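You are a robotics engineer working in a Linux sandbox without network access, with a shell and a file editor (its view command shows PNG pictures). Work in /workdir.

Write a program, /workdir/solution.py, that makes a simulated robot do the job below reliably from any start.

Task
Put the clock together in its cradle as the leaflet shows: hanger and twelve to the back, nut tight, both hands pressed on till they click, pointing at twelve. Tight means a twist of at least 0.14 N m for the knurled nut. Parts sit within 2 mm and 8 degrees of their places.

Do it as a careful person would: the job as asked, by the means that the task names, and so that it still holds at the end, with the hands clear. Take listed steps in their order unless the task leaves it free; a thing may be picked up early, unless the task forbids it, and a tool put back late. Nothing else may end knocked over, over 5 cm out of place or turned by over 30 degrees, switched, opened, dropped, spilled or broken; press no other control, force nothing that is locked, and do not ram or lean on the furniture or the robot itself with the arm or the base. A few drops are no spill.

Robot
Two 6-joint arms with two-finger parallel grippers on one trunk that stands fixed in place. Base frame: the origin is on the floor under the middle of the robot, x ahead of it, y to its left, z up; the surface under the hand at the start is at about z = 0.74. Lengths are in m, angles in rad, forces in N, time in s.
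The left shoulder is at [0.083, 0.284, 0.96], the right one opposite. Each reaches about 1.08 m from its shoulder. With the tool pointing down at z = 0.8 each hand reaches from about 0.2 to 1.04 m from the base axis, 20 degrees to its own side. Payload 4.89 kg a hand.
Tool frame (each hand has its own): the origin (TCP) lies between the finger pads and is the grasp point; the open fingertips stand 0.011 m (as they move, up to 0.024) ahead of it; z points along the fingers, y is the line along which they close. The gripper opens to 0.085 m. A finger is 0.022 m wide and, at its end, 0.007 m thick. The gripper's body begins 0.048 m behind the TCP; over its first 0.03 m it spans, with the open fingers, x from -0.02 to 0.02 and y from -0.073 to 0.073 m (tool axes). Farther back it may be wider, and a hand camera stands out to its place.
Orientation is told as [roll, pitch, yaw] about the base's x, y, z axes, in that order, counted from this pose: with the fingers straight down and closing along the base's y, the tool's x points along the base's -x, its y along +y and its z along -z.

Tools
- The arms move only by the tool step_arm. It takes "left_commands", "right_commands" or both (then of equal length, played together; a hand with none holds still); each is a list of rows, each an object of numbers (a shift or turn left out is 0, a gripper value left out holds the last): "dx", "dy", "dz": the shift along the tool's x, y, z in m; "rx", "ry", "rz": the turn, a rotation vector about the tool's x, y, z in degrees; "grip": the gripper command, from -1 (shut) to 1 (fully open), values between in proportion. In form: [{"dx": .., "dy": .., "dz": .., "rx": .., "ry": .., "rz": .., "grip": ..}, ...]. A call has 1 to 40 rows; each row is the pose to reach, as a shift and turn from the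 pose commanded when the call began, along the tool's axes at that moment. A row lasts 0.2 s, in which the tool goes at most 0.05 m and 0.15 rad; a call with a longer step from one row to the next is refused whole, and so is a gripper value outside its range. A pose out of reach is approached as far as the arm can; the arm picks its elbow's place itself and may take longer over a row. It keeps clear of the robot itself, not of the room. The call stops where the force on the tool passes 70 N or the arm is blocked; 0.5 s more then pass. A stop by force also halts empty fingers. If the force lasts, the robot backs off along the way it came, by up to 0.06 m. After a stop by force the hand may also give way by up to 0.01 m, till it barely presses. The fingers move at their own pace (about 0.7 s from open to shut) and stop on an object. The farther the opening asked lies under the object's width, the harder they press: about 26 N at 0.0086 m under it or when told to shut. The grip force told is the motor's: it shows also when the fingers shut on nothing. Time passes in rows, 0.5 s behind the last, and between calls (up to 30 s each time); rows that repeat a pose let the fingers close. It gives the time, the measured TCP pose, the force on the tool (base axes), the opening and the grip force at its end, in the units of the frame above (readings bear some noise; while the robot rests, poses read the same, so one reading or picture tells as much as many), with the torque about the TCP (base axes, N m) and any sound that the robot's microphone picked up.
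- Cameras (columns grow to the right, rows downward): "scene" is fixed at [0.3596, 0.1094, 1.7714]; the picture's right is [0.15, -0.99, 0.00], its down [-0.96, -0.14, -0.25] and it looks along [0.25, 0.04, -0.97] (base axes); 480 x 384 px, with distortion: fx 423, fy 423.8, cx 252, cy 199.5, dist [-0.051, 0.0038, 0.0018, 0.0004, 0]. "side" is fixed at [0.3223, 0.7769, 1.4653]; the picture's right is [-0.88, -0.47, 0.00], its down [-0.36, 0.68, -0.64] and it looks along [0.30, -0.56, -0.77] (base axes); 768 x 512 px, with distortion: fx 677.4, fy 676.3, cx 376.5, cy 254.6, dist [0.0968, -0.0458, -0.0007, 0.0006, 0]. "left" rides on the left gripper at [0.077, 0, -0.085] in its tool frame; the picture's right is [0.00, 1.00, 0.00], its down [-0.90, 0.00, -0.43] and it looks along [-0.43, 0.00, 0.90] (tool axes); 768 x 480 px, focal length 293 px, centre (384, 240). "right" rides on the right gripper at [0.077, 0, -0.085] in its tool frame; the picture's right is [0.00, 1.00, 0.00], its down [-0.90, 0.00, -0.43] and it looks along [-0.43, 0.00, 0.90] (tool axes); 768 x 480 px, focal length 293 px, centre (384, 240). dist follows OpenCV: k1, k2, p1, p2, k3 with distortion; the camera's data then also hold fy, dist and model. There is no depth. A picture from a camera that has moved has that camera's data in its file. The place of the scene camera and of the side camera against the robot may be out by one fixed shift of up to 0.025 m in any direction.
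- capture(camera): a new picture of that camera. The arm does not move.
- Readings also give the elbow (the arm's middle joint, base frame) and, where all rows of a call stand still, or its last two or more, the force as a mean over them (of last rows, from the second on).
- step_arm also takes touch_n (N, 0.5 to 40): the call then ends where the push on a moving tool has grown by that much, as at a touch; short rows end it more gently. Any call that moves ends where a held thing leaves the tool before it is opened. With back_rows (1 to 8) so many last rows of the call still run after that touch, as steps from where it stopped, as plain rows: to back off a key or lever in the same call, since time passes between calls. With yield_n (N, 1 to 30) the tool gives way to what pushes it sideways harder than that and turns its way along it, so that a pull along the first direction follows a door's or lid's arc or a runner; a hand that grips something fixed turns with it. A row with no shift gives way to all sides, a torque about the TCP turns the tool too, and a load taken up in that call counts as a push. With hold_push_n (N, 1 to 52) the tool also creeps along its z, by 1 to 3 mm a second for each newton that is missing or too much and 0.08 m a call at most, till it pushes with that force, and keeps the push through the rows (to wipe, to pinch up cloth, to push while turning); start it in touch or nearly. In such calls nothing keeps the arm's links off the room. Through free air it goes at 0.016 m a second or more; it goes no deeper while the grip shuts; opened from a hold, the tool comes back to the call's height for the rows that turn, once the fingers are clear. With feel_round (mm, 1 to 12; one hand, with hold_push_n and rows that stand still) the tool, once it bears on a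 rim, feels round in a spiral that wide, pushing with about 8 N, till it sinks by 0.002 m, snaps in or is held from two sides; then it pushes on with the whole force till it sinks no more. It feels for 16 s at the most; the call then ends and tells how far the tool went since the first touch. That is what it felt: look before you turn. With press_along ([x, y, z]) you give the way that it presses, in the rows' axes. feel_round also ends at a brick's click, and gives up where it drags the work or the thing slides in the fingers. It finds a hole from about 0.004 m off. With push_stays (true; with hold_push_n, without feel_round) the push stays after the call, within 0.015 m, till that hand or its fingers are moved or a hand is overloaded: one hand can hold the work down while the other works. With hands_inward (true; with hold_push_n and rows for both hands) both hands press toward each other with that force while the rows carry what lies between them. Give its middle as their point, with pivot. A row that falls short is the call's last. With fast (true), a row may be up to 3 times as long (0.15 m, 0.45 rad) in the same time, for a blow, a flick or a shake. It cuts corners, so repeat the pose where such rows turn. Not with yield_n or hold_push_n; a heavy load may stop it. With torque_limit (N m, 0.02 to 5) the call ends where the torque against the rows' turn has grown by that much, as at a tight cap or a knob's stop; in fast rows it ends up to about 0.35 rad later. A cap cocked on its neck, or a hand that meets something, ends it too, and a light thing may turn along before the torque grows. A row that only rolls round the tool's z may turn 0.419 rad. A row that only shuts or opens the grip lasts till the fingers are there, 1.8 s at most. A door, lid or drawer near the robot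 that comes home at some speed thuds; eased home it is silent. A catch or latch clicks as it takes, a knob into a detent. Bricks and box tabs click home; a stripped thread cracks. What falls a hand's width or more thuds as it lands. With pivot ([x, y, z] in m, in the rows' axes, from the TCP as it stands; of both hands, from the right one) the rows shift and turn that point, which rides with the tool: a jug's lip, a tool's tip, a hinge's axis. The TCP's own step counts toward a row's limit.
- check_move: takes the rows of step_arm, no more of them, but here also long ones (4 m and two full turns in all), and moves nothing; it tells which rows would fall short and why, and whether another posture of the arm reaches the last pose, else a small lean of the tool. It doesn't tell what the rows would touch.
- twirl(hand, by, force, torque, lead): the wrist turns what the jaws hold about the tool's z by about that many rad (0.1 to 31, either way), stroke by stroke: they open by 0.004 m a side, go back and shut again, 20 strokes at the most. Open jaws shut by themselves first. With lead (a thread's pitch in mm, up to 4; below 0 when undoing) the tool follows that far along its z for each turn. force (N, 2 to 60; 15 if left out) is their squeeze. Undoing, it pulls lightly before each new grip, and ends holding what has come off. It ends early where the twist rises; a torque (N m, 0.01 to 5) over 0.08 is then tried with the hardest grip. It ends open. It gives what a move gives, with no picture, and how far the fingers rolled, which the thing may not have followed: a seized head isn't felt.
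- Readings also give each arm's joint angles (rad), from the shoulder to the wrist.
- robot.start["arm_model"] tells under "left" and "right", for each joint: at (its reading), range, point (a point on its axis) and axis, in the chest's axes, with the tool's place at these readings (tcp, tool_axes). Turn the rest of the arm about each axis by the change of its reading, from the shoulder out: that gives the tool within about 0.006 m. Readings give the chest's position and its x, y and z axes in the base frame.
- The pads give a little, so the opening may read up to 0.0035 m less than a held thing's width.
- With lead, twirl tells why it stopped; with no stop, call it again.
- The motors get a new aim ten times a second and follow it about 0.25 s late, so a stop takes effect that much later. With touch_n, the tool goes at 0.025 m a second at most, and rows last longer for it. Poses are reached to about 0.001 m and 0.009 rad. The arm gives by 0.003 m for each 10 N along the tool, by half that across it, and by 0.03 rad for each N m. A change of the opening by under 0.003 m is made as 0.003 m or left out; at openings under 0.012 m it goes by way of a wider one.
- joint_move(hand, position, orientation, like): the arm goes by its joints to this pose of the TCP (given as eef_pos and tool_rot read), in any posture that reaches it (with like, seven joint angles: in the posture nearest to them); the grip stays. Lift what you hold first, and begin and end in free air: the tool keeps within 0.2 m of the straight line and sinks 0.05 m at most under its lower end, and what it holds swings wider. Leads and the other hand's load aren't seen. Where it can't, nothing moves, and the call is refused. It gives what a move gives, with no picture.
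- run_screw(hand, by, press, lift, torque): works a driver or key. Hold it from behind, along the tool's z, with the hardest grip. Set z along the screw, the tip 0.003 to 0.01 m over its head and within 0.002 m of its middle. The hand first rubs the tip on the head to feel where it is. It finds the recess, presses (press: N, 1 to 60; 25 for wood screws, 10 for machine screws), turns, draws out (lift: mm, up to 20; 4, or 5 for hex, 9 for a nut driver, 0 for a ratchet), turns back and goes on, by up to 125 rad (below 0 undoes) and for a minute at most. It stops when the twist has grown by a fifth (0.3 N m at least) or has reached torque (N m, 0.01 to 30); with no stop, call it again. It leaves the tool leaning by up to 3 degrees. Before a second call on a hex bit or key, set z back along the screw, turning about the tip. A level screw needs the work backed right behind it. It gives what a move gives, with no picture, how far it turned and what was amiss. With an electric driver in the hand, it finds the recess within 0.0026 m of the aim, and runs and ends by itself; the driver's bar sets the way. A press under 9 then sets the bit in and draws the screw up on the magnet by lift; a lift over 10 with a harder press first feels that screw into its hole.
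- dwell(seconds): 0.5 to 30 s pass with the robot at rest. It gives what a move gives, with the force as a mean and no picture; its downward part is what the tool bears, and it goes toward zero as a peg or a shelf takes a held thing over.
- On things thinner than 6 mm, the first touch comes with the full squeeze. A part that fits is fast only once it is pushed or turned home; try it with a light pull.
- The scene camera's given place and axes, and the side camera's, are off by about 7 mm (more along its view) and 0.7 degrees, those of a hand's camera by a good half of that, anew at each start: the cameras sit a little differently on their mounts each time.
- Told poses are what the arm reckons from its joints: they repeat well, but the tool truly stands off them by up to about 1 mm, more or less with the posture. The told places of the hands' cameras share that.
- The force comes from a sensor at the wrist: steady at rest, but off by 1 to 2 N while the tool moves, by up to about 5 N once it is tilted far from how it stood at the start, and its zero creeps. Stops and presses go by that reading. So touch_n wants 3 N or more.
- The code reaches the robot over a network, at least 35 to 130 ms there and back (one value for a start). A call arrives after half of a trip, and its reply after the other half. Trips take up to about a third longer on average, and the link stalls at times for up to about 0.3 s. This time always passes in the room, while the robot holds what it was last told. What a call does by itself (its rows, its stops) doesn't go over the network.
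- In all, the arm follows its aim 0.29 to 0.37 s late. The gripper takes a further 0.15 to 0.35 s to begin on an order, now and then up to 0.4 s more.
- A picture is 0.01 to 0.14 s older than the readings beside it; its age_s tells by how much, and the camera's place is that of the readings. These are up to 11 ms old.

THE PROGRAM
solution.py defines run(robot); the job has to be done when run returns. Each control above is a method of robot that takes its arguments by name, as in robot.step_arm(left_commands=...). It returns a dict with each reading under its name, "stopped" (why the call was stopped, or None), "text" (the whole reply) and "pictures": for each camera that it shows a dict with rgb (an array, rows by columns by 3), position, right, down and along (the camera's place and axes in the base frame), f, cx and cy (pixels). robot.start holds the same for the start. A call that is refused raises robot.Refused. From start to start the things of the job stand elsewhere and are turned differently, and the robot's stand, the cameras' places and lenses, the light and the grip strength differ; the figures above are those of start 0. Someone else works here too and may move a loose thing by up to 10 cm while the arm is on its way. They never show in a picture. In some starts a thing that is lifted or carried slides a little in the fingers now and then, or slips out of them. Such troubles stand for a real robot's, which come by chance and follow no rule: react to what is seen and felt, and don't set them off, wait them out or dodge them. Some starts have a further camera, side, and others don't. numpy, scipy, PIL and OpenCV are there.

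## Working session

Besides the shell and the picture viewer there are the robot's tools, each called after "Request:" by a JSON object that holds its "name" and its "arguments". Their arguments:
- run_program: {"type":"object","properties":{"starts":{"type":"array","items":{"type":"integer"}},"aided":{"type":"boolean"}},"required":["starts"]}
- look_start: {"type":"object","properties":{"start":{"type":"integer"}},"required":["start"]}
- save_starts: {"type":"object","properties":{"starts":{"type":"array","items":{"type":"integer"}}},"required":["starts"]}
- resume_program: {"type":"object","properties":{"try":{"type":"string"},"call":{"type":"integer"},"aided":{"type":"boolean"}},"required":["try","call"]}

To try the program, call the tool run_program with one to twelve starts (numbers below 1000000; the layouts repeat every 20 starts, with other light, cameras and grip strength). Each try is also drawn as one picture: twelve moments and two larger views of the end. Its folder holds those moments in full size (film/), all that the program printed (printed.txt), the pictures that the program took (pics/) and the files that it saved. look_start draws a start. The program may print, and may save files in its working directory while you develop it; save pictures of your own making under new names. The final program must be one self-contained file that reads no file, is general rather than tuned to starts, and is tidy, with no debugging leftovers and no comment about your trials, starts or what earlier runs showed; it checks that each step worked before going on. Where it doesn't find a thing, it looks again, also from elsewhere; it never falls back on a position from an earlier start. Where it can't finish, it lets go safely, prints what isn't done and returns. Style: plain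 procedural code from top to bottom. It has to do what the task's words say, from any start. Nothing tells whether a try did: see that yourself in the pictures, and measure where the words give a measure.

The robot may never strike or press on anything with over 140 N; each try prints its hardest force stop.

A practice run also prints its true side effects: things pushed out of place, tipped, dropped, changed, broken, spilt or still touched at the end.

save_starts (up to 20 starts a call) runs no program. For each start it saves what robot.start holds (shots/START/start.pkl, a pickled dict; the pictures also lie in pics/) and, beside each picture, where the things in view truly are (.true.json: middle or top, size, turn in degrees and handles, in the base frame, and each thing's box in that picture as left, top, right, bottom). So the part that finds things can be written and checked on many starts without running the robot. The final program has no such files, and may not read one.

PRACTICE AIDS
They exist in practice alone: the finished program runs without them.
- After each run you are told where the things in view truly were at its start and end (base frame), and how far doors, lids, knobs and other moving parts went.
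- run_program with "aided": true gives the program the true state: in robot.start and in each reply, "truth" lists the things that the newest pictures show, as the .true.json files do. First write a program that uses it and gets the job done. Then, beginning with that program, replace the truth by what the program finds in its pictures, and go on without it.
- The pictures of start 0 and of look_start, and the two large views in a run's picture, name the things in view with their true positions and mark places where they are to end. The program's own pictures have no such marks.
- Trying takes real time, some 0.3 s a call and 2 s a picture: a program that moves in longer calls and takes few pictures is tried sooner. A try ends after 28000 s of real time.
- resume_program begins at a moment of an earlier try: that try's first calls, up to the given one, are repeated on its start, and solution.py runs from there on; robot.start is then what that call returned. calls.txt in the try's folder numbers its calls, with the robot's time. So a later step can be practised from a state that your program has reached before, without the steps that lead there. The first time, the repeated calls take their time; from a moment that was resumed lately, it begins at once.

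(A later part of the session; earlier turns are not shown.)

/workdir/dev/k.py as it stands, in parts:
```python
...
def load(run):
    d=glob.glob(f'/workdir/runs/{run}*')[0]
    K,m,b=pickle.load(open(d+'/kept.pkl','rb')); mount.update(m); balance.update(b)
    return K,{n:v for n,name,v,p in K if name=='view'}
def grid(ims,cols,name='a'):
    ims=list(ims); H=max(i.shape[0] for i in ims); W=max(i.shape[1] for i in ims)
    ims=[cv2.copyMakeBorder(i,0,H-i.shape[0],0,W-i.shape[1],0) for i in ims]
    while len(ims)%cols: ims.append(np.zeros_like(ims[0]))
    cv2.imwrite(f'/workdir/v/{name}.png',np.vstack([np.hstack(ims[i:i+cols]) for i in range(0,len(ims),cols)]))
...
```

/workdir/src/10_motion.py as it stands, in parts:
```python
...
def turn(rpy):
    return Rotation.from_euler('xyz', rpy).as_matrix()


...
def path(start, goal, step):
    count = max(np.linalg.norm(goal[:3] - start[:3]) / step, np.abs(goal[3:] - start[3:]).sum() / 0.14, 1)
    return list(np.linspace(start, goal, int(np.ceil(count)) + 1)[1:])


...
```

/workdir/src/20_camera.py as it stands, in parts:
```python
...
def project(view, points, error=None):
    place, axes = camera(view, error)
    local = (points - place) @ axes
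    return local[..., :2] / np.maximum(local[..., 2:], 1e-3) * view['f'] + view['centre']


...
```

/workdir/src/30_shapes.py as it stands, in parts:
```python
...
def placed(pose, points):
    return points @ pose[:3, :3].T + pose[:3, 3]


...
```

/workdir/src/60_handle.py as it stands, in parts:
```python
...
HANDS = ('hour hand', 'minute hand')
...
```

```bash
cd /workdir && sed -n '/checkpoint rubber/,/checkpoint dial/p' runs/035_start13/log.txt | cut -c1-210; echo; sed -n '/checkpoint hour/,$p' runs/035_start13/log.txt | cut -c1-210 | head -50
```

```text
[99] ==== checkpoint rubber washer robot t 172.700 real 207.691
[103] locate rubber washer [ 546.7 -220.1  756.8] yaw -4.1 tilt 0.0
[107] low look [ 546.7 -220.1  756.8] yaw -4.1 tilt 0.0 0.953 yaw 30.000 lean 0.000
[107]       truth rubber washer [ 547. -220.  756.] yaw 4.000 tilt 0 z [0.755, 0.757]
[109] at depth [-0.1  0.5 -0.2  4.   2.  -1.6] 0.911
[109]       truth rubber washer [ 547. -220.  756.] yaw 4.000 tilt 0 z [0.755, 0.757]
[112] in hand rubber washer [-2.5 -0.1 20.7] was [ 0.2 -0.5 17. ] [ 548.9 -218.7  778. ] yaw -4.3 tilt 2.6 support 0.885
[112]       truth rubber washer in hand [ 547. -220.  781.] yaw 4.000 tilt 2 z [0.78, 0.782]
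[112] PRINT With the rubber washer: the rubber washer has slid in the fingers.
[122] tap False [-0.1  0.8  0.2  0.   0.  -1. ]
[130] rubber line -0.070
[134] locate rubber washer [ 544.5 -221.5  756.8] yaw -4.1 tilt 0.0
[138] low look [ 544.6 -221.6  756.8] yaw -4.1 tilt 0.0 0.948 yaw 35.000 lean 0.000
[138]       truth rubber washer [ 545. -222.  756.] yaw 4.000 tilt 0 z [0.755, 0.757]
[140] at depth [ 0.2  0.   0.1 -0.  -3.   3.1] 0.915
[140]       truth rubber washer [ 545. -222.  756.] yaw 4.000 tilt 0 z [0.755, 0.757]
[143] in hand rubber washer [-2.7 -0.1 21.3] was [ 0.2  0.1 17.2] [ 546.7 -220.   777.6] yaw -4.3 tilt 2.5 support 0.882
[143]       truth rubber washer in hand [ 545. -222.  781.] yaw 4.000 tilt 1 z [0.779, 0.782]
[143] PRINT With the rubber washer: the rubber washer has slid in the fingers.
[153] tap False [-0.   0.2 -0.4 -2.  -2.  -2. ]
[161] rubber line -0.052
[165] locate rubber washer [ 542.5 -222.7  756.8] yaw -3.8 tilt 0.0
[169] low look [ 542.5 -222.8  756.2] yaw -3.8 tilt 0.0 0.955 yaw 40.000 lean 0.000
[169]       truth rubber washer [ 543. -223.  756.] yaw 4.000 tilt 0 z [0.755, 0.757]
[171] at depth [ 0.3 -0.3  0.1 -0.  -5.  -0.1] 0.921
[171]       truth rubber washer [ 543. -223.  756.] yaw 4.000 tilt 0 z [0.755, 0.757]
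[172]     172 step_arm r t297 p[ 542.5 -223.1  773.4] r[-0.3  0.3 40. ] F[-0.2  0.8  0.3] w24.8 g2  | stopped in row 1 (right hand): the held thing left the tool; the commanded pose is now the measured one
[174] in hand rubber washer [-2.7 -0.1 20. ] was [-0.3  0.3 17.2] [ 544.4 -221.7  778.2] yaw -3.8 tilt 2.0 support 0.877
[174]       truth rubber washer in hand [ 543. -223.  781.] yaw 4.000 tilt 1 z [0.78, 0.782]
[174] in hand rubber washer [-0.9 -0.1 17.3] was [-0.3  0.3 17.2] [ 543.1 -222.9  780.9] yaw -3.8 tilt 0.9 support 0.813
[174]       truth rubber washer in hand [ 543. -223.  781.] yaw 4.000 tilt 1 z [0.78, 0.782]
[177] in hand rubber washer [-2.8 -0.1 19.5] was [-0.9 -0.1 17.3] [736.4 -30.3 858.8] yaw -43.9 tilt 0.9 support 0.740
[177]       truth rubber washer in hand [734. -30. 861.] yaw -36.000 tilt 1 z [0.86, 0.862]
[177] in hand rubber washer [-1.3 -0.1 17.4] was [-0.9 -0.1 17.3] [734.9 -30.3 860.9] yaw -43.9 tilt 2.1 support 0.723
[177]       truth rubber washer in hand [734. -30. 861.] yaw -36.000 tilt 1 z [0.86, 0.862]
[179] lowered [-0.2 -0.  -0.5 -2.  -2.  -3.9]
[188] rubber line -0.307
[188] PRINT The rubber washer did not sit right.
[191] tap False [ 0.3  0.  -0.1  0.  -2.   1. ]
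[199] rubber line 0.778
[206] rubber line 0.812
[206] ==== checkpoint dial robot t 345.000 real 400.525

[329] ==== checkpoint hour hand robot t 731.800 real 1167.790
[333] locate hour hand [ 638.4 -238.5  760.3] yaw 4.1 tilt 0.0
[337] low look [ 638.3 -238.5  760. ] yaw 4.0 tilt 0.0 0.850 yaw 4.086 lean 0.000
[337]       truth hour hand [ 657. -237.  758.] yaw 4.000 tilt 0 z [0.755, 0.761]
[339] at depth [ 0.2  0.  -0.1 -4.  -4.  -3.3] 0.803
[339]       truth hour hand [ 657. -237.  758.] yaw 4.000 tilt 0 z [0.755, 0.761]
[342] in hand hour hand [ 0.6 -0.8 16.7] was [ 0.2  0.1 18. ] [ 637.9 -239.7  786.4] yaw 1.2 tilt 0.1 support 0.411
[342]       truth hour hand in hand [ 657. -237.  783.] yaw 4.000 tilt 0 z [0.78, 0.786]
[342] in hand hour hand [-0.1 -0.7 18. ] was [ 0.2  0.1 18. ] [ 638.6 -239.5  785.1] yaw 1.9 tilt 0.9 support 0.433
[342]       truth hour hand in hand [ 657. -237.  783.] yaw 4.000 tilt 0 z [0.78, 0.786]
[342] PRINT With the hour hand: the hour hand has slid in the fingers.
[356] on seat hour hand [737.5 -30.4 841.1] yaw -107.7 tilt 0.0 off [ 2.7 -0.2  0.2] support 0.397 colour 0.084
[356]       truth hour hand [ 657. -237.  758.] yaw 4.000 tilt 0 z [0.755, 0.761]
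[363] on seat hour hand [736.3 -30.8 842.7] yaw -109.5 tilt 11.3 off [ 1.5 -0.6  0.5] support 0.427 colour 0.154
[363]       truth hour hand [ 657. -237.  758.] yaw 4.000 tilt 0 z [0.755, 0.761]
[367] locate hour hand [ 638.1 -238.7  760.4] yaw 4.0 tilt 0.0
[371] low look [ 638.1 -238.6  760.3] yaw 4.0 tilt 0.0 0.836 yaw 3.968 lean 0.000
[371]       truth hour hand [ 657. -237.  758.] yaw 4.000 tilt 0 z [0.755, 0.761]
[373] at depth [-0.2 -0.3 -0.1 -0.  -0.  -3.3] 0.775
[373]       truth hour hand [ 657. -237.  758.] yaw 4.000 tilt 0 z [0.755, 0.761]
[376] in hand hour hand [-0.8  0.1 18.9] was [-0.2  0.3 18. ] [ 638.9 -238.8  784.4] yaw 6.2 tilt 0.1 support 0.496
[376]       truth hour hand in hand [ 657. -238.  783.] yaw 5.000 tilt 1 z [0.78, 0.786]
[376] in hand hour hand [-0.3  0.1 18. ] was [-0.2  0.3 18. ] [ 638.3 -238.8  785.3] yaw 6.3 tilt 0.4 support 0.479
[376]       truth hour hand in hand [ 657. -238.  783.] yaw 5.000 tilt 1 z [0.78, 0.786]
[376] PRINT With the hour hand: the hour hand has slid in the fingers.
[390] on seat hour hand [737.4 -30.6 838.3] yaw -103.7 tilt 0.0 off [ 2.6 -0.4 -2.5] support 0.376 colour 0.166
[390]       truth hour hand [ 656. -238.  758.] yaw 5.000 tilt 0 z [0.755, 0.761]
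[397] on seat hour hand [736.  -29.9 844.1] yaw 59.2 tilt 0.0 off [1.3 0.4 1.9] support 0.375 colour 0.067
[397]       truth hour hand [ 656. -238.  758.] yaw 5.000 tilt 0 z [0.755, 0.761]
[401] locate hour hand [ 637.8 -239.2  760.2] yaw 4.5 tilt 0.0
[405] low look [ 637.8 -239.1  760.2] yaw 4.5 tilt 0.0 0.838 yaw 4.508 lean 0.000
[405]       truth hour hand [ 656. -238.  758.] yaw 5.000 tilt 0 z [0.755, 0.761]
[407] at depth [ 0.   0.1 -0.2 -1.   0.  -1.7] 0.813
[407]       truth hour hand [ 656. -238.  758.] yaw 5.000 tilt 0 z [0.755, 0.761]
[410] in hand hour hand [-0.8 -0.2 18.8] was [ 0.  -0.1 17.9] [ 638.4 -239.4  784.4] yaw 4.8 tilt 0.5 support 0.746
[410]       truth hour hand in hand [ 656. -238.  783.] yaw 5.000 tilt 1 z [0.78, 0.786]
[410] in hand hour hand [-0.2 -0.2 18. ] was [ 0.  -0.1 17.9] [ 637.8 -239.4  785.2] yaw 4.8 tilt 0.2 support 0.733
[410]       truth hour hand in hand [ 656. -238.  783.] yaw 5.000 tilt 1 z [0.78, 0.786]
[413] in hand hour hand [-3.8  0.  22.2] was [-0.2 -0.2 18. ] [737.9 -29.7 860.8] yaw -1.6 tilt 0.4 support 0.664
[413]       truth hour hand in hand [753. -30. 863.] yaw -1.000 tilt 1 z [0.86, 0.866]
[413] PRINT With the hour hand: the hour hand has slid in the fingers.
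[427] on seat hour hand [737.  -30.5 838.2] yaw -105.4 tilt 0.0 off [ 2.2 -0.2 -2.7] support 0.378 colour 0.193
[427]       truth hour hand [ 652. -238.  758.] yaw 5.000 tilt 0 z [0.755, 0.761]
[434] on seat hour hand [737.2 -29.9 843. ] yaw -108.3 tilt 0.0 off [2.4 0.3 0.8] support 0.384 colour 0.060
[434]       truth hour hand [ 652. -238.  758.] yaw 5.000 tilt 0 z [0.755, 0.761]
[438] locate hour hand [ 633.5 -239.6  760.4] yaw 5.2 tilt 0.0
[442] low look [ 633.4 -239.6  760.3] yaw 5.2 tilt 0.0 0.842 yaw 5.203 lean 0.000
[442]       truth hour hand [ 652. -238.  758.] yaw 5.000 tilt 0 z [0.755, 0.761]
[444] at depth [-0.1 -0.4 -0.2 -4.  -5.  -1.8] 0.759
[444]       truth hour hand [ 652. -238.  758.] yaw 5.000 tilt 0 z [0.755, 0.761]
```

```bash
cd /workdir && cat dev/k.py; grep -h "rubber line" runs/035*/log.txt; sed -n '/checkpoint hour/,/checkpoint minute/p' runs/035_start15/log.txt | cut -c1-210 | head -60
```

```text
import glob,pickle,os,sys
for f in sorted(glob.glob('/workdir/src/[1-8]*.py')): exec(compile(open(f).read(),f,'exec'))
np.set_printoptions(precision=2,suppress=True,linewidth=200)
def log(*a): pass
def keep(*a): pass
def load(run):
    d=glob.glob(f'/workdir/runs/{run}*')[0]
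    K,m,b=pickle.load(open(d+'/kept.pkl','rb')); mount.update(m); balance.update(b)
    return K,{n:v for n,name,v,p in K if name=='view'}
def grid(ims,cols,name='a'):
    ims=list(ims); H=max(i.shape[0] for i in ims); W=max(i.shape[1] for i in ims)
    ims=[cv2.copyMakeBorder(i,0,H-i.shape[0],0,W-i.shape[1],0) for i in ims]
    while len(ims)%cols: ims.append(np.zeros_like(ims[0]))
    cv2.imwrite(f'/workdir/v/{name}.png',np.vstack([np.hstack(ims[i:i+cols]) for i in range(0,len(ims),cols)]))
def draw(view,edges,posts,pose,half=40,z=6,at=None,label='',gain=1):
    c=np.round(project(view,(pose[:3,3] if at is None else at)[None])[0]).astype(int)
    im=cv2.getRectSubPix(view['rgb'],(2*half+1,2*half+1),tuple(map(float,c)))[:,:,::-1]
    im=cv2.resize(im,None,fx=z,fy=z,interpolation=cv2.INTER_CUBIC if z>=1 else cv2.INTER_AREA)
    if gain!=1: im=(255*(im/255.)**(1/gain)).astype('u1')
    if edges or posts:
      for q in drawn_edges(view,edges,posts,pose)[1]:
        u=((q-c+half+.5)*z-.5).round().astype(int)
        if 0<=u[0]<im.shape[1] and 0<=u[1]<im.shape[0]: im[u[1],u[0]]=(0,0,255); im[max(u[1]-1,0),u[0]]=(0,0,255)
    cv2.putText(im,str(label),(3,14),0,.5,(0,255,0)); return im
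def tip(view): return view['place']+view['axes'][:,2]*0.022
if __name__=='__main__':
    # k.py run mode n...   mode: f full (half size), F full, t tip crop, p posed
    K,V=load(sys.argv[1]); mode=sys.argv[2]; ns=list(map(int,sys.argv[3:])); ims=[]
    for n in ns:
        if mode in 'fF':
            im=V[n]['rgb'][:,:,::-1].copy(); im=cv2.resize(im,None,fx=.6,fy=.6,interpolation=cv2.INTER_AREA) if mode=='f' else im; cv2.putText(im,str(n),(3,14),0,.5,(0,255,0)); ims.append(im)
        if mode=='t': ims.append(draw(V[n],[],[],np.eye(4),60,3,tip(V[n])+0.008*V[n]['axes'][:,2],n,1.3))
        if mode=='p':
            for m,name,v,p in K:
                if m==n and p is not None:
                    kind=name.replace(' in hand',''); sh=SHAPES.get(kind,{'edges':[],'posts':SHAFT}); half={'dial':160,'movement':90}.get(kind,45)
                    ims.append(draw(v,sh['edges']+sh.get('hanger',[]),sh.get('posts',[]),p,half,max(1,200//half),label=n,gain=1.3))
    grid(ims,min(len(ims),{'f':3,'F':2}.get(mode,4)))
[130] rubber line -0.070
[161] rubber line -0.052
[188] rubber line -0.307
[199] rubber line 0.778
[206] rubber line 0.812
[139] rubber line 0.618
[186] rubber line -0.310
[197] rubber line 0.687
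[204] rubber line 0.713
[126] rubber line 0.775
[127] rubber line -0.336
[138] rubber line 0.655
[145] rubber line 0.788
[141] rubber line -0.240
[152] rubber line 0.240
[159] rubber line 0.196
[131] rubber line -0.065
[162] rubber line -0.030
[189] rubber line -0.256
[200] rubber line 0.628
[207] rubber line 0.611
[158] rubber line -0.100
[185] rubber line -0.392
[196] rubber line 0.445
[203] rubber line 0.456
[294] ==== checkpoint hour hand robot t 672.100 real 1184.268
[298] locate hour hand [ 641.1 -129.1  760.7] yaw -11.1 tilt 0.0
[302] low look [ 641.  -129.2  760.9] yaw -11.1 tilt 0.0 0.793 yaw -11.055 lean 0.000
[302]       truth hour hand [ 659. -133.  758.] yaw -11.000 tilt 0 z [0.755, 0.761]
[304] at depth [-0.  -0.2 -0.3 -2.   0.  -1. ] 0.789
[304]       truth hour hand [ 659. -133.  758.] yaw -11.000 tilt 0 z [0.755, 0.761]
[307] in hand hour hand [ 0.3 -0.2 17.5] was [-0.   0.2 17.9] [ 640.5 -129.7  786.7] yaw -10.6 tilt 0.2 support 0.810
[307]       truth hour hand in hand [ 659. -133.  783.] yaw -11.000 tilt 0 z [0.78, 0.786]
[307] in hand hour hand [ 0.  -0.3 17.9] was [-0.   0.2 17.9] [ 640.7 -129.9  786.3] yaw -11.5 tilt 1.1 support 0.550
[307]       truth hour hand in hand [ 659. -133.  783.] yaw -11.000 tilt 0 z [0.78, 0.786]
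[310] in hand hour hand [-0.8 -0.  18.6] was [ 0.  -0.3 17.9] [685.2 120.3 865.9] yaw 7.2 tilt 0.5 support 0.712
[310]       truth hour hand in hand [703. 123. 864.] yaw 7.000 tilt 1 z [0.86, 0.867]
[310] in hand hour hand [-0.4 -0.  17.9] was [ 0.  -0.3 17.9] [684.7 120.3 866.6] yaw 7.2 tilt 0.2 support 0.709
[310]       truth hour hand in hand [703. 123. 864.] yaw 7.000 tilt 1 z [0.86, 0.867]
[312] lowered [-0.1  0.3 -0.8  0.  -1.   4.2]
[320]     320 step_arm r t719 p[685.6 120.6 866.6] r[-0.3  0.  -0.6] F[-2.5 -2.  16.9] w6.4 g0 {'hold_push_n': 18.0} | heard: snap
[328] on seat hour hand [685.8 120.1 841.9] yaw 7.7 tilt 0.0 off [ 0.5  0.1 -0.4] support 0.691 colour 0.915
[328]       truth hour hand [704. 122. 839.] yaw 8.000 tilt 0 z [0.836, 0.842]
[328] shaft [685.8 120.1 818.6] yaw -0.1 tilt 0.0
[335] PRINT The hour hand did not sit right.
[342] on seat hour hand [685.4 120.  842.6] yaw 4.4 tilt 0.0 off [-0.4 -0.1  0.3] support 0.670 colour 0.935
[342]       truth hour hand [703. 121. 839.] yaw 4.000 tilt 0 z [0.836, 0.842]
[342] shaft [685.4 120.  818.6] yaw -0.1 tilt 0.0
[349] on seat hour hand [685.5 120.1 842.1] yaw 4.5 tilt 0.0 off [ 0.1  0.1 -0.3] support 0.689 colour 0.935
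[349]       truth hour hand [703. 121. 839.] yaw 4.000 tilt 0 z [0.836, 0.842]
[349] shaft [685.5 120.1 818.6] yaw -0.1 tilt 0.0
[356] PRINT The hour hand did not sit right.
[363] on seat hour hand [685.3 119.9 842.5] yaw 4.4 tilt 0.0 off [-0.2 -0.2  0.2] support 0.691 colour 0.920
[363]       truth hour hand [703. 121. 839.] yaw 4.000 tilt 0 z [0.836, 0.842]
[363] shaft [685.3 119.9 818.6] yaw -0.1 tilt 0.0
[370] on seat hour hand [685.5 120.  842.2] yaw 4.4 tilt 0.0 off [ 0.2  0.2 -0.1] support 0.683 colour 0.942
[370]       truth hour hand [703. 121. 839.] yaw 4.000 tilt 0 z [0.836, 0.842]
[370] shaft [685.5 120.  818.6] yaw -0.1 tilt 0.0
[377] PRINT The hour hand did not sit right.
[384] on seat hour hand [685.5 120.1 842. ] yaw 4.3 tilt 0.0 off [ 0.   0.1 -0.3] support 0.674 colour 0.937
[384]       truth hour hand [703. 121. 839.] yaw 4.000 tilt 0 z [0.836, 0.842]
[384] shaft [685.5 120.1 818.6] yaw -0.1 tilt 0.0
[391] on seat hour hand [685.6 120.1 842.1] yaw 4.4 tilt 0.0 off [ 0.1 -0.  -0.3] support 0.677 colour 0.930
[391]       truth hour hand [703. 121. 839.] yaw 4.000 tilt 0 z [0.836, 0.842]
[391] shaft [685.6 120.1 818.6] yaw -0.1 tilt 0.0
[398] PRINT The hour hand did not sit right.
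[405] on seat hour hand [685.3 120.1 842.3] yaw 4.4 tilt 0.0 off [-0.3 -0.  -0. ] support 0.702 colour 0.925
[405]       truth hour hand [703. 121. 839.] yaw 4.000 tilt 0 z [0.836, 0.842]
[405] shaft [685.3 120.1 818.6] yaw -0.1 tilt 0.0
[412] on seat hour hand [685.3 120.1 842.4] yaw 4.3 tilt 0.0 off [-0.  -0.   0.1] support 0.679 colour 0.938
[412]       truth hour hand [703. 121. 839.] yaw 4.000 tilt 0 z [0.836, 0.842]
[412] shaft [685.3 120.1 818.6] yaw -0.1 tilt 0.0
[417]     417 step_arm r t861 p[685.9 120.  861.3] r[-0.1 -0.1 -0.4] F[0.4 0.5 0.2] w14.4 g25 {'torque_limit': 0.15} | heard: pop
[418]     418 step_arm r t863 p[685.9 120.  861.3] r[-0.1 -0.1 -0.4] F[0.2 0.6 0.1] w24.4 g0  | heard: snap
[419] PRINT The hour hand did not sit right.
[426] on seat hour hand [685.4 120.  841.4] yaw -0.6 tilt 0.0 off [ 0.  -0.1 -0.9] support 0.702 colour 0.930
[426]       truth hour hand [704. 120. 838.] yaw -1.000 tilt 0 z [0.835, 0.841]
[426] shaft [685.4 120.  818.6] yaw -0.1 tilt 0.0
[433] on seat hour hand [685.3 119.9 841.6] yaw -0.4 tilt 0.0 off [-0.  -0.1 -0.7] support 0.673 colour 0.930
[433]       truth hour hand [704. 120. 838.] yaw -1.000 tilt 0 z [0.835, 0.841]
[433] shaft [685.3 119.9 818.6] yaw -0.1 tilt 0.0
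[433] ==== checkpoint minute hand robot t 882.100 real 1479.447
```

```bash
cd /workdir && awk '$1>=303 && $1<=356' runs/035_start15/trace.txt | cut -c1-230; awk '$1>=412 && $1<=420' runs/035_start15/trace.txt | cut -c1-230
```

```text
303 step_arm r t691 p[ 641.  -129.4  778.7] r[ -0.1   0.  -11.1] F[0.5 0.6 0.1] w27.6 g0 {'touch_n': 4.0} | 
305 step_arm r t692 p[ 641.  -129.4  778.8] r[ -0.1   0.  -11.1] F[0.7 0.8 0.4] w14.4 g25  | 
306 step_arm r t694 p[ 640.8 -129.5  804.2] r[ -0.1   0.  -11.1] F[ 0.7  0.3 -0.3] w14.4 g24  | 
308 step_arm r t696 p[640.7 -70.3 803.6] r[ -0.1   0.  -11.1] F[ 0.5  0.3 -0.2] w14.4 g24  | 
309 step_arm r t699 p[684.4 120.3 884.5] r[ 0.1  0.1 -0.1] F[ 0.5 -0.1  0.2] w14.4 g25  | 
311 step_arm r t701 p[684.5 120.4 877.5] r[-0.1 -0.3 -7.4] F[0.4 0.5 0.4] w14.4 g25  | 
312 step_arm r t703 p[684.8 120.4 860.7] r[ 0.  -0.1 -7.4] F[0.5 0.4 0.8] w14.4 g25 {'touch_n': 4.0} | stopped in row 6 (right hand): the force on the tool changed by as much as was asked; the commanded pose now lies on the row's 
313 step_arm r t705 p[685.6 120.6 859.4] r[ 0.2 -0.4 -7.4] F[ 1.   0.5 14.4] w14.0 g25 {'hold_push_n': 15.0} | 
314 step_arm r t708 p[685.7 120.7 859.3] r[ 0.1 -0.5 -7.4] F[-0.2 -0.3 20. ] w14.0 g25 {'hold_push_n': 20.0} | 
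315 step_arm r t710 p[685.6 120.7 858.5] r[ 0.1 -0.5 -7.4] F[-0.1  0.3  0.3] w27.2 g0  | 
316 step_arm r t712 p[684.2 120.1 892.7] r[ 0.1 -0.5 -7.4] F[ 0.5  0.3 -0.2] w27.2 g0  | 
317 step_arm r t713 p[684.2 120.1 892.7] r[ 0.1 -0.5 -7.4] F[ 0.   0.7 -0.6] w6.4 g0  | 
318 step_arm r t715 p[684.5 120.2 881.8] r[-0.3  0.2 -0.6] F[0.3 0.6 0.3] w6.4 g0  | 
319 step_arm r t716 p[685.4 120.1 868. ] r[-0.3  0.2 -0.6] F[0.5 0.5 0.6] w6.4 g0 {'touch_n': 4.0} | stopped in row 6 (right hand): the force on the tool changed by as much as was asked; the commanded pose now lies on the row's li
320 step_arm r t719 p[685.6 120.6 866.6] r[-0.3  0.  -0.6] F[-2.5 -2.  16.9] w6.4 g0 {'hold_push_n': 18.0} | heard: snap
321 step_arm r t721 p[685.1 119.8 907.3] r[-0.3  0.2 -0.6] F[ 0.6  0.3 -0.7] w6.4 g0  | 
322 step_arm r t723 p[685.1 119.8 907.4] r[-0.3  0.2 -0.6] F[ 0.4  0.4 -0.6] w50.1 g0  | 
323 step_arm r t726 p[685.2 120.1 912.6] r[ -0.2  -0.1 -57.6] F[-0.2  0.8 -0.2] w50.1 g0  | 
325 step_arm r t728 p[685.  119.8 912.4] r[-0.2 -0.2  0. ] F[0.2 0.1 0. ] w50.1 g0  | 
327 step_arm r t731 p[685.4 119.9 912.6] r[ 0.   0.1 57.3] F[ 0.5  0.4 -0.4] w50.1 g0  | 
329 step_arm r t733 p[685.4 119.8 912.6] r[ 0.   0.1 57.2] F[0.3 0.3 0.1] w24.1 g0  | 
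330 step_arm r t735 p[685.5 119.7 881.2] r[0.  0.2 7.8] F[ 0.1  0.1 -0.1] w24.1 g0  | 
331 step_arm r t737 p[685.8 120.5 860.7] r[-0.1  0.2  7.8] F[0.4 0.2 0.2] w24.1 g0 {'touch_n': 4.0} | 
332 step_arm r t739 p[685.8 120.4 860.9] r[0.4 0.  7.8] F[0.  0.7 0.7] w14.4 g25  | 
333 step_arm r t741 p[685.7 120.1 860.9] r[ 0.1  0.2 -0.3] F[0.3 0.  0. ] w14.4 g24 {'torque_limit': 0.15} | 
334 step_arm r t742 p[685.7 120.1 861. ] r[ 0.1  0.2 -0.3] F[0.  0.7 0.1] w24.4 g0  | 
335 step_arm r t744 p[685.8 120.1 901.4] r[ 0.1  0.2 -0.3] F[ 0.4  0.8 -0.4] w24.4 g0  | 
336 step_arm r t745 p[685.8 120.1 901.4] r[ 0.1  0.2 -0.3] F[ 0.3  0.9 -0.3] w50.4 g0  | 
337 step_arm r t748 p[685.8 119.5 913. ] r[  0.2  -0.1 -57.4] F[ 0.3  0.2 -0.5] w50.4 g0  | 
339 step_arm r t750 p[685.9 120.4 912.5] r[ 0.2 -0.2  0.1] F[0.  0.5 0. ] w50.4 g0  | 
341 step_arm r t753 p[685.8 120.2 912. ] r[ 0.   0.  57.3] F[ 0.5  0.8 -0.2] w50.4 g0  | 
343 step_arm r t754 p[685.8 120.2 912.1] r[ 0.   0.  57.3] F[ 0.3  0.4 -0.1] w50.4 g0  | 
344 step_arm r t756 p[685.8 120.2 912.1] r[ 0.   0.  57.2] F[ 0.6  0.4 -0.3] w50.4 g0  | 
346 step_arm r t759 p[685.2 120.3 911.8] r[ 0.   0.  -0.2] F[ 0.3  0.8 -0.6] w50.4 g0  | 
348 step_arm r t761 p[685.2 120.2 911.8] r[ -0.1   0.1 -57.3] F[0.1 0.7 0.4] w50.4 g0  | 
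350 step_arm r t763 p[685.2 120.2 911.8] r[ -0.1   0.1 -57.3] F[ 0.   0.5 -0.2] w24.4 g0  | 
351 step_arm r t766 p[685.5 120.2 881.5] r[-0.2  0.1  4.4] F[0.  0.9 0.6] w24.4 g0  | 
352 step_arm r t768 p[685.5 120.3 860.8] r[-0.2  0.1  4.4] F[0.3 0.6 0.3] w24.4 g0 {'touch_n': 4.0} | 
353 step_arm r t769 p[685.6 120.1 860.9] r[-0.2  0.1  4.4] F[0.3 0.5 0.2] w14.4 g25  | 
354 step_arm r t771 p[685.6 120.  860.9] r[ 0.1  0.  -0.2] F[0.6 0.3 0.1] w14.4 g25 {'torque_limit': 0.15} | 
355 step_arm r t772 p[685.6 120.  860.9] r[ 0.1  0.  -0.2] F[ 0.3  0.4 -0.2] w24.4 g0  | 
356 step_arm r t774 p[685.5 119.8 901.4] r[ 0.1  0.  -0.2] F[ 0.   0.6 -0.8] w24.4 g0  | 
413 step_arm r t854 p[685.3 120.1 912.6] r[  0.   -0.1 -57.4] F[ 0.1  0.7 -0.1] w24.4 g0  | 
414 step_arm r t857 p[685.6 120.  881.5] r[-0.1 -0.1  4.5] F[0.5 0.6 0.5] w24.4 g0  | 
415 step_arm r t859 p[685.9 120.1 861.2] r[-0.1 -0.1  4.5] F[0.2 0.6 0.3] w24.4 g0 {'touch_n': 4.0} | 
416 step_arm r t860 p[685.9 120.  861.3] r[-0.1 -0.1  4.5] F[0.1 0.2 0.2] w14.4 g25  | 
417 step_arm r t861 p[685.9 120.  861.3] r[-0.1 -0.1 -0.4] F[0.4 0.5 0.2] w14.4 g25 {'torque_limit': 0.15} | heard: pop
418 step_arm r t863 p[685.9 120.  861.3] r[-0.1 -0.1 -0.4] F[0.2 0.6 0.1] w24.4 g0  | heard: snap
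419 step_arm r t864 p[685.7 120.  901.3] r[-0.1 -0.1 -0.4] F[-0.1  1.1 -0.3] w24.4 g0  | 
420 step_arm r t866 p[685.7 119.9 901.3] r[-0.1 -0.1 -0.4] F[ 0.2  1.  -0.8] w50.4 g0  | 
```

```bash
cd /workdir && python3 dev/k.py 035_start13 p 342 376 410 413 && cp v/a.png v/b.png && python3 dev/k.py 035_start13 t 177 184 186 188 195 197 199 342
```

```text
(no output)
```

View /workdir/v/b.png

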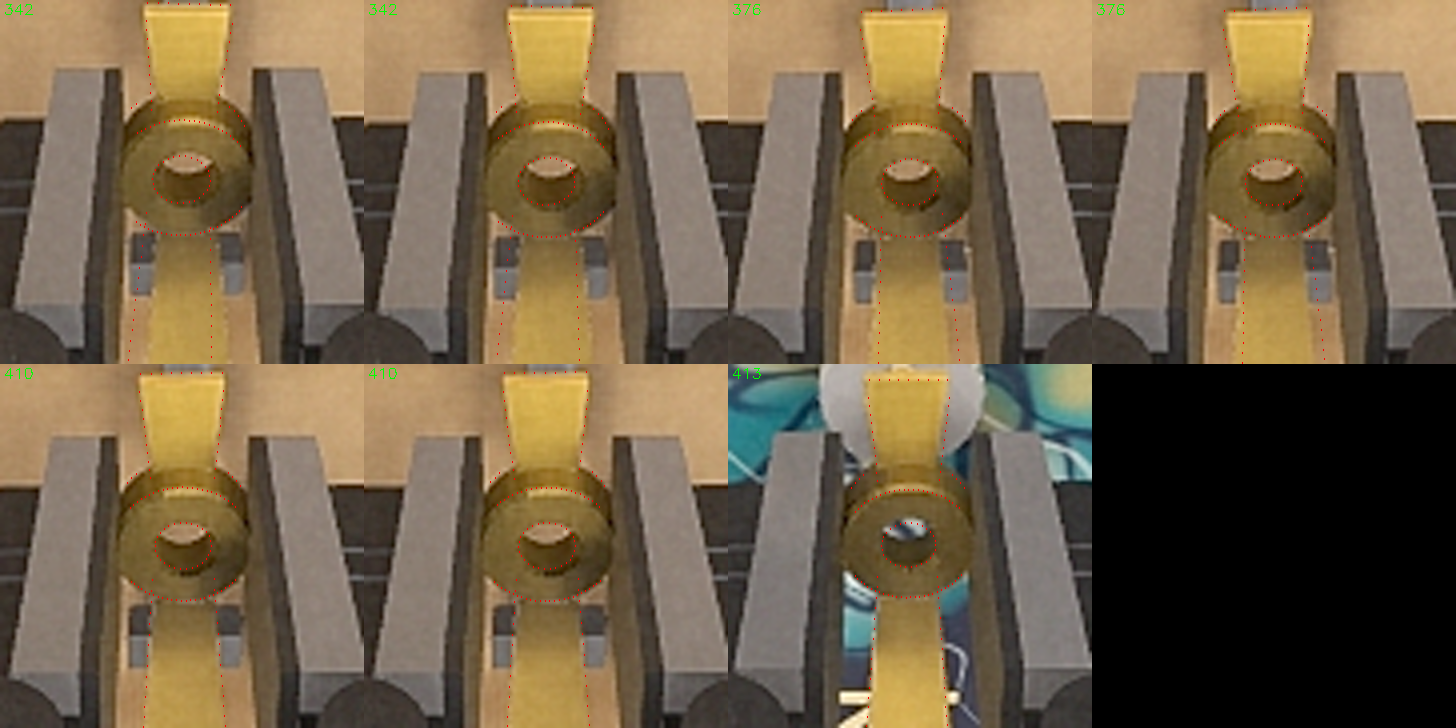

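View /workdir/v/a.png

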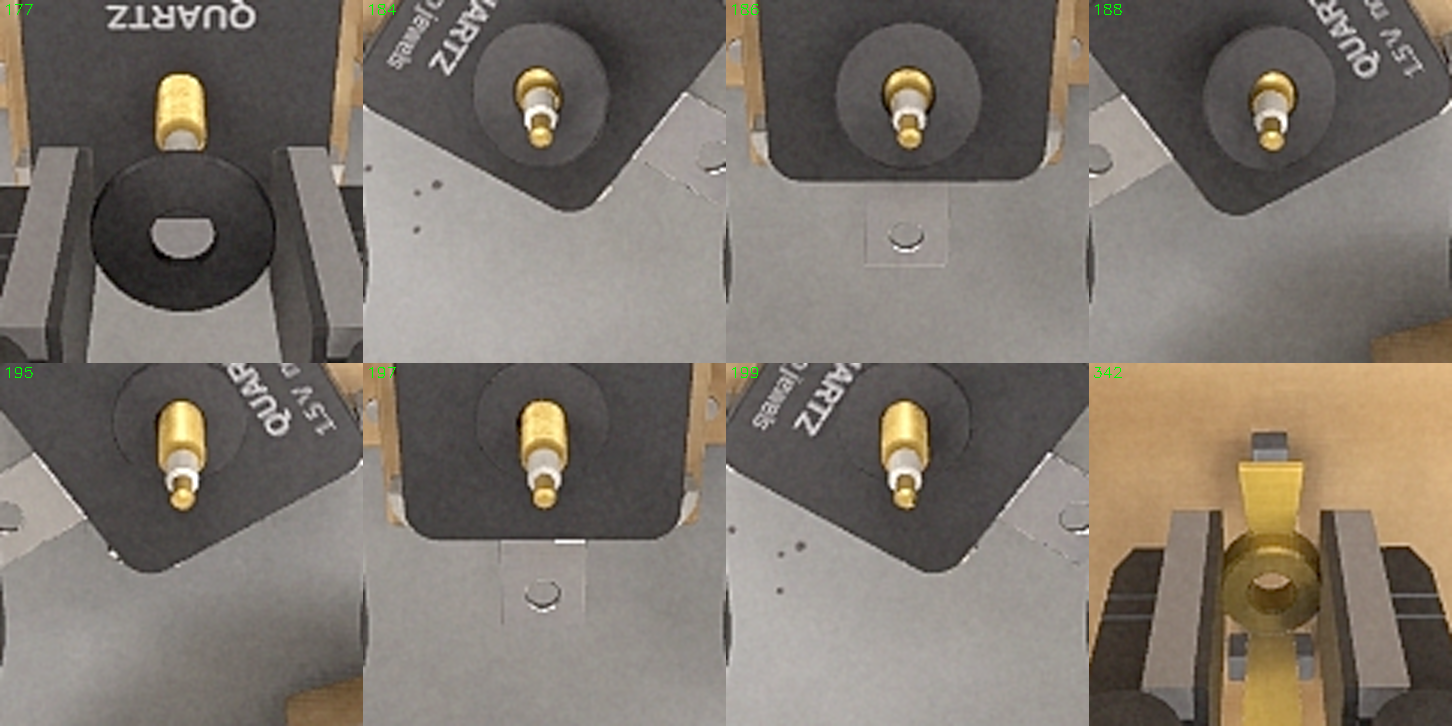

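```bash
cd /workdir && for s in 22 38 25; do echo == $s; sed -n '/checkpoint hour/,/checkpoint minute/p' runs/035_start$s/log.txt | grep -E "in hand|PRINT|on seat|heard|lowered|pushed" | cut -c1-190; done; for s in 13 15 17 19 22 25 29 38; do echo == $s; grep -E "hold_push_n': (15|20|18|26|34)" runs/035_start$s/trace.txt | cut -c1-150; done
```

```text
== 22
[282] in hand hour hand [-0.7 -0.  20.5] was [ 0.2 -0.4 18.7] [658.8 -94.6 783.1] yaw -29.2 tilt 0.4 support 0.811
[282]       truth hour hand in hand [ 674. -104.  782.] yaw -29.000 tilt 0 z [0.779, 0.785]
[282] in hand hour hand [ 0.4 -0.  18.8] was [ 0.2 -0.4 18.7] [657.8 -94.1 784.7] yaw -29.2 tilt 0.9 support 0.779
[282]       truth hour hand in hand [ 674. -104.  782.] yaw -29.000 tilt 0 z [0.779, 0.785]
[285] in hand hour hand [-1.  -0.1 20.9] was [ 0.4 -0.  18.8] [635.3 170.  863.9] yaw 8.4 tilt 1.1 support 0.536
[285]       truth hour hand in hand [652. 174. 863.] yaw 12.000 tilt 1 z [0.86, 0.867]
[285] in hand hour hand [ 0.4 -0.1 18.9] was [ 0.4 -0.  18.8] [633.9 170.  865.9] yaw 7.7 tilt 2.4 support 0.547
[285]       truth hour hand in hand [652. 174. 863.] yaw 12.000 tilt 1 z [0.86, 0.867]
[287] lowered [-0.   0.4  0.2  1.  -2.   1.2]
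[289]     289 step_arm r t678 p[635.7 170.2 860.4] r[ 0.2 -0.3 -6.7] F[-3.9 -4.2 20.6] w14.1 g45 {'hold_push_n': 20.0} | heard: snap
[298] on seat hour hand [635.3 170.3 841.6] yaw 5.2 tilt 0.0 off [ 0.2 -0.   0.5] support 0.712 colour 0.898
[305] PRINT The hour hand did not sit right.
[312] on seat hour hand [635.3 170.2 841.7] yaw 1.4 tilt 0.0 off [-0.  -0.   0.6] support 0.685 colour 0.916
[319] on seat hour hand [635.3 170.1 841.4] yaw 1.4 tilt 0.0 off [ 0.1 -0.1  0.3] support 0.703 colour 0.912
== 38
[340] in hand hour hand [ 0.1  0.1 18.1] was [ 0.2 -0.7 17.8] [ 683.4 -173.3  784.9] yaw -7.4 tilt 1.1 support 0.721
[340]       truth hour hand in hand [ 701. -176.  783.] yaw -7.000 tilt 2 z [0.78, 0.787]
[340] in hand hour hand [ 0.3  0.  17.8] was [ 0.2 -0.7 17.8] [ 683.2 -173.4  785.2] yaw -6.9 tilt 1.1 support 0.504
[340]       truth hour hand in hand [ 701. -176.  783.] yaw -7.000 tilt 2 z [0.78, 0.787]
[343] in hand hour hand [ 1.   0.1 16.8] was [ 0.3  0.  17.8] [634.3 169.9 867.4] yaw -1.1 tilt 2.8 support 0.622
[343]       truth hour hand in hand [654. 169. 864.] yaw -2.000 tilt 2 z [0.861, 0.868]
[343] in hand hour hand [ 0.3  0.  17.8] was [ 0.3  0.  17.8] [634.9 169.9 866.4] yaw -1.6 tilt 1.7 support 0.714
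[343]       truth hour hand in hand [654. 169. 864.] yaw -2.000 tilt 2 z [0.861, 0.868]
[345] lowered [ 0.5  0.  -0.4  0.   0.  -0.5]
[347]     347 step_arm r t772 p[635.9 170.5 858.8] r[ 0.1 -0.3 -2.9] F[-3.1 -2.8 20.7] w14.3 g22 {'hold_push_n': 20.0} | heard: snap
[348]     348 step_arm r t774 p[635.5 170.7 859.4] r[ 0.1 -0.1 -2.9] F[-0.4  0.6 -0.4] w27.5 g0  | heard: pop
[356] on seat hour hand [635.3 170.7 844.4] yaw 0.5 tilt 0.0 off [0.3 0.5 2.6] support 0.610 colour 0.920
[356] PRINT The hour hand did not sit right.
[363] on seat hour hand [635.1 170.7 844.5] yaw 0.6 tilt 0.0 off [0.1 0.4 2.8] support 0.619 colour 0.932
[370] on seat hour hand [635.4 170.6 843.9] yaw 0.6 tilt 0.0 off [0.4 0.4 0.9] support 0.604 colour 0.926
[377] on seat hour hand [635.3 170.7 844.3] yaw 0.4 tilt 0.0 off [-0.1  0.1  2.5] support 0.594 colour 0.929
[377] PRINT The hour hand did not sit right.
[384] on seat hour hand [635.3 170.5 844.1] yaw 0.3 tilt 0.0 off [-0.  -0.   2.3] support 0.580 colour 0.927
[391] on seat hour hand [635.2 170.6 844.2] yaw 0.4 tilt 0.0 off [-0.1  0.   1.2] support 0.589 colour 0.916
[398] on seat hour hand [635.5 170.5 843.7] yaw -0.1 tilt 5.7 off [ 0.3 -0.1  1.9] support 0.643 colour 0.933
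== 25
[297] in hand hour hand [-0.6  0.  20.1] was [ 0.6 -0.4 18.3] [ 812.6 -298.8  782.9] yaw -21.1 tilt 1.4 support 0.738
[297]       truth hour hand in hand [ 828. -305.  783.] yaw -21.000 tilt 0 z [0.78, 0.786]
[297] in hand hour hand [ 0.5  0.  18.4] was [ 0.6 -0.4 18.3] [ 811.5 -298.4  784.6] yaw -21.2 tilt 0.5 support 0.729
[297]       truth hour hand in hand [ 828. -305.  783.] yaw -21.000 tilt 0 z [0.78, 0.786]
[300] in hand hour hand [ 3.4  5.9 25.2] was [ 0.5  0.  18.4] [731.7 -24.1 858.4] yaw 7.0 tilt 1.0 support 0.358
[300]       truth hour hand in hand [753. -30. 863.] yaw 1.000 tilt 1 z [0.86, 0.866]
[300] in hand hour hand [ 0.5  0.2 18.4] was [ 0.5  0.  18.4] [734.7 -29.8 865.2] yaw 2.6 tilt 1.2 support 0.475
[300]       truth hour hand in hand [753. -30. 863.] yaw 1.000 tilt 1 z [0.86, 0.866]
[300] PRINT With the hour hand: the hour hand has slid in the fingers.
[314] on seat hour hand [735.2 -30.3 841.5] yaw -36.7 tilt 0.0 off [-0.  -0.2  0.2] support 0.366 colour 0.074
[321] on seat hour hand [734.8 -30.2 842.1] yaw -154.5 tilt 0.0 off [-0.5 -0.1 -0.5] support 0.381 colour 0.106
[334] in hand hour hand [-0.3 -0.1 19.5] was [ 0.4  0.3 18.4] [ 812.3 -299.3  783.5] yaw -20.5 tilt 1.2 support 0.741
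[334]       truth hour hand in hand [ 829. -305.  783.] yaw -21.000 tilt 1 z [0.78, 0.786]
[334] in hand hour hand [ 0.4 -0.1 18.5] was [ 0.4  0.3 18.4] [ 811.6 -299.1  784.5] yaw -20.5 tilt 0.7 support 0.731
[334]       truth hour hand in hand [ 829. -305.  783.] yaw -21.000 tilt 1 z [0.78, 0.786]
[337] in hand hour hand [-0.2 -0.  19.3] was [ 0.4 -0.1 18.5] [735.9 -29.6 865.1] yaw 0.6 tilt 1.7 support 0.774
[337]       truth hour hand in hand [753. -29. 864.] yaw 1.000 tilt 1 z [0.861, 0.867]
[337] in hand hour hand [ 0.4 -0.  18.5] was [ 0.4 -0.1 18.5] [735.4 -29.6 865.9] yaw 0.6 tilt 1.3 support 0.764
[337]       truth hour hand in hand [753. -29. 864.] yaw 1.000 tilt 1 z [0.861, 0.867]
[339] lowered [ 0.2 -0.  -0.5  3.  -1.   0.1]
[340]     340 step_arm r t765 p[736.1 -29.9 858.8] r[ 0.2 -0.2  0.6] F[-3.2 -2.2 15.7] w14.4 g34 {'hold_push_n': 15.0} | heard: snap
[349] on seat hour hand [735.8 -30.1 841.1] yaw 0.7 tilt 0.0 off [ 0.5  0.  -0.2] support 0.671 colour 0.925
== 13
== 15
313 step_arm r t705 p[685.6 120.6 859.4] r[ 0.2 -0.4 -7.4] F[ 1.   0.5 14.4] w14.0 g25 {'hold_push_n': 15.0} | 
314 step_arm r t708 p[685.7 120.7 859.3] r[ 0.1 -0.5 -7.4] F[-0.2 -0.3 20. ] w14.0 g25 {'hold_push_n': 20.0} | 
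320 step_arm r t719 p[685.6 120.6 866.6] r[-0.3  0.  -0.6] F[-2.5 -2.  16.9] w6.4 g0 {'hold_push_n': 18.0} | heard: snap
452 step_arm r t916 p[685.1 120.  866.9] r[-0.1 -0.1  0.1] F[-2.4 -1.1 15.2] w14.4 g25 {'hold_push_n': 15.0} | heard: snap
== 17
350 step_arm r t752 p[736.2  69.4 859. ] r[ 0.2  0.  -0.4] F[-3.7 -1.2 14.4] w14.5 g23 {'hold_push_n': 15.0} | heard: snap
378 step_arm r t798 p[735.5  69.7 866.4] r[ 0.1 -0.4  0. ] F[-0.7 -1.1 13.9] w14.5 g23 {'hold_push_n': 15.0} | heard: snap
== 19
266 step_arm r t618 p[684.9 170.4 859.6] r[ 0.2 -0.1 -0.3] F[-2.9 -2.5 13.8] w14.4 g24 {'hold_push_n': 15.0} | heard: snap
295 step_arm r t665 p[685.7 170.7 867.1] r[ 0.2 -0.3  0.6] F[-2.4 -2.5 15. ] w14.4 g24 {'hold_push_n': 15.0} | 
296 step_arm r t668 p[685.9 170.4 865.1] r[ 0.2 -0.4  0.6] F[-3.6 -3.6 19.8] w14.4 g24 {'hold_push_n': 20.0} | heard: snap
== 22
288 step_arm r t675 p[635.6 170.8 861.2] r[ 0.1 -0.2 -6.6] F[-2.8 -3.3 15.7] w14.1 g45 {'hold_push_n': 15.0} | 
289 step_arm r t678 p[635.7 170.2 860.4] r[ 0.2 -0.3 -6.7] F[-3.9 -4.2 20.6] w14.1 g45 {'hold_push_n': 20.0} | heard: snap
338 step_arm r t755 p[635.7 170.4 865.6] r[ 0.2 -0.3  1.1] F[-3.  -3.2 15.6] w14.4 g45 {'hold_push_n': 15.0} | heard: snap
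== 25
340 step_arm r t765 p[736.1 -29.9 858.8] r[ 0.2 -0.2  0.6] F[-3.2 -2.2 15.7] w14.4 g34 {'hold_push_n': 15.0} | heard: snap
368 step_arm r t814 p[736.8 -29.8 866.2] r[-0.1  0.   0.4] F[-3.6 -2.2 15.8] w14.4 g34 {'hold_push_n': 15.0} | heard: snap
== 29
352 step_arm r t780 p[634.2 -29.2 859.2] r[ 0.  -0.3  0.8] F[-1.2 -1.7 14.3] w14.4 g40 {'hold_push_n': 15.0} | heard: snap
380 step_arm r t828 p[634.2 -29.1 867.1] r[-0.1  0.   0.4] F[-3.  -2.1 15.3] w14.4 g40 {'hold_push_n': 15.0} | heard: snap
== 38
346 step_arm r t769 p[636.  170.6 859.5] r[ 0.2 -0.3 -2.9] F[-1.  -0.9 14.2] w14.3 g22 {'hold_push_n': 15.0} | 
347 step_arm r t772 p[635.9 170.5 858.8] r[ 0.1 -0.3 -2.9] F[-3.1 -2.8 20.7] w14.3 g22 {'hold_push_n': 20.0} | heard: snap
418 step_arm r t871 p[636.1 170.6 865.2] r[-0.2 -0.3 -0.9] F[-1.3  0.3 14. ] w14.3 g22 {'hold_push_n': 15.0} | heard: snap, snap
```

```bash
cd /workdir && grep -ho "heard: .*" runs/*/trace.txt | sort | uniq -c; grep -E "w1(3|4)\.[0-9] g[1-9]" runs/021_start18/trace.txt | cut -c1-140 | tail -12; grep -E "in hand minute|truth minute" runs/021_start18/log.txt | cut -c1-170 | head; python3 - <<'E'
import sys; sys.path.insert(0,'dev')
from k import *
ims=[]
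for run in ('035_start15','035_start25','035_start29'):
    K,V=load(run)
    for kind in HANDS:
        n,name,v,p=[e for e in K if e[1]==kind][0]
        g=np.arange(-30,40,0.15)/1000; h=np.arange(-22,22,0.15)/1000
        pts=placed(p,np.stack(np.broadcast_arrays(g[None,:],-h[:,None],-0.002),-1))
        im=cv2.remap(v['rgb'],project(v,pts).astype(np.float32),None,cv2.INTER_CUBIC)[:,:,::-1].copy()
        for x in range(-30,40,10): cv2.line(im,(int((x+30)/.15),0),(int((x+30)/.15),12),(0,0,255))
        for s in (1,-1):
            for w in (7,13.7):
                c=np.array([(-11,s*w,0),(11,s*w,0),(11,s*(w+7),0),(-11,s*(w+7),0)])@turn([0,0,np.radians(15)]).T
                cv2.polylines(im,[np.c_[(c[:,0]+30)/.15,(22-c[:,1])/.15].astype(np.int32)],True,(0,255,0))
        ims.append(im)
grid(ims,3)
E
```

```text
      2 heard: pop
     44 heard: snap
      1 heard: snap, snap
      2 heard: thud
      1 heard: thud stopped in row 11 (right hand): the held thing left the tool; the commanded pose is now the measured one
      1 heard: thud, thud
258 step_arm r t611 p[ 683.5 -174.8  798.1] r[-0.1  0.1 -9.4] F[ 0.   0.3 -0.4] w14.4 g30  | 
260 step_arm r t615 p[634.2 170.1 883.2] r[-0.2 -0.1  1.7] F[-0.1  0.   0.1] w14.4 g30  | 
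262 step_arm r t616 p[635.3 170.  876.8] r[-0.2 -0.1  1.7] F[-0.2 -0.1  0.2] w14.4 g30  | 
263 step_arm r t618 p[635.4 170.  860.6] r[ 0.3 -0.1  1.7] F[-0.2  0.1  1. ] w14.4 g30 {'touch_n': 4.0} | stopped in row 6 (right hand): the
264 step_arm r t621 p[635.6 170.  859.2] r[ 0.4 -0.2  1.7] F[-2.1 -1.8 13.7] w14.4 g30 {'hold_push_n': 15.0} | heard: snap
284 step_arm r t654 p[ 673.8 -234.2  779.3] r[ 0.  -0.2 -9.1] F[-0.5 -0.2  1.1] w14.4 g30  | 
285 step_arm r t656 p[ 673.7 -234.2  799. ] r[ 0.  -0.2 -9.1] F[ 0.2  0.3 -0.3] w14.4 g30  | 
287 step_arm r t660 p[635.7 170.9 884.3] r[0.1 0.  1.8] F[-0.3  0.3  0.1] w14.0 g30  | 
289 step_arm r t661 p[634.3 169.9 878. ] r[0.1 0.  1.3] F[-0.3  0.1  0.3] w14.0 g30  | 
290 step_arm r t663 p[633.7 170.1 868.4] r[0.1 0.  1.3] F[0.  0.  1.4] w14.0 g30 {'touch_n': 4.0} | stopped in row 4 (right hand): the force
291 step_arm r t665 p[634.1 170.4 867.9] r[ 0.2 -0.3  1.3] F[-2.3 -1.8 14.8] w14.0 g30 {'hold_push_n': 15.0} | 
292 step_arm r t668 p[634.  170.2 867. ] r[ 0.2 -0.3  1.3] F[-4.3 -3.4 21.2] w14.0 g30 {'hold_push_n': 20.0} | heard: snap
[281]       truth minute hand [ 703. -239.  758.] yaw -9.000 tilt 0 z [0.755, 0.761]
[283]       truth minute hand [ 703. -239.  758.] yaw -9.000 tilt 0 z [0.755, 0.761]
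[286] in hand minute hand [-0.1  0.1 19.2] was [ 0.1  0.4 19.1] [ 673.9 -234.2  779.8] yaw -9.7 tilt 0.4 support 0.789
[286]       truth minute hand in hand [ 702. -239.  778.] yaw -10.000 tilt 0 z [0.775, 0.781]
[288] in hand minute hand [-1.7  0.2 19.2] was [-0.1  0.1 19.2] [637.4 171.2 865.2] yaw 1.5 tilt 0.7 support 0.490
[288]       truth minute hand in hand [665. 164. 863.] yaw -14.000 tilt 1 z [0.859, 0.866]
[301]       truth minute hand [664. 162. 846.] yaw -15.000 tilt 0 z [0.843, 0.849]
```

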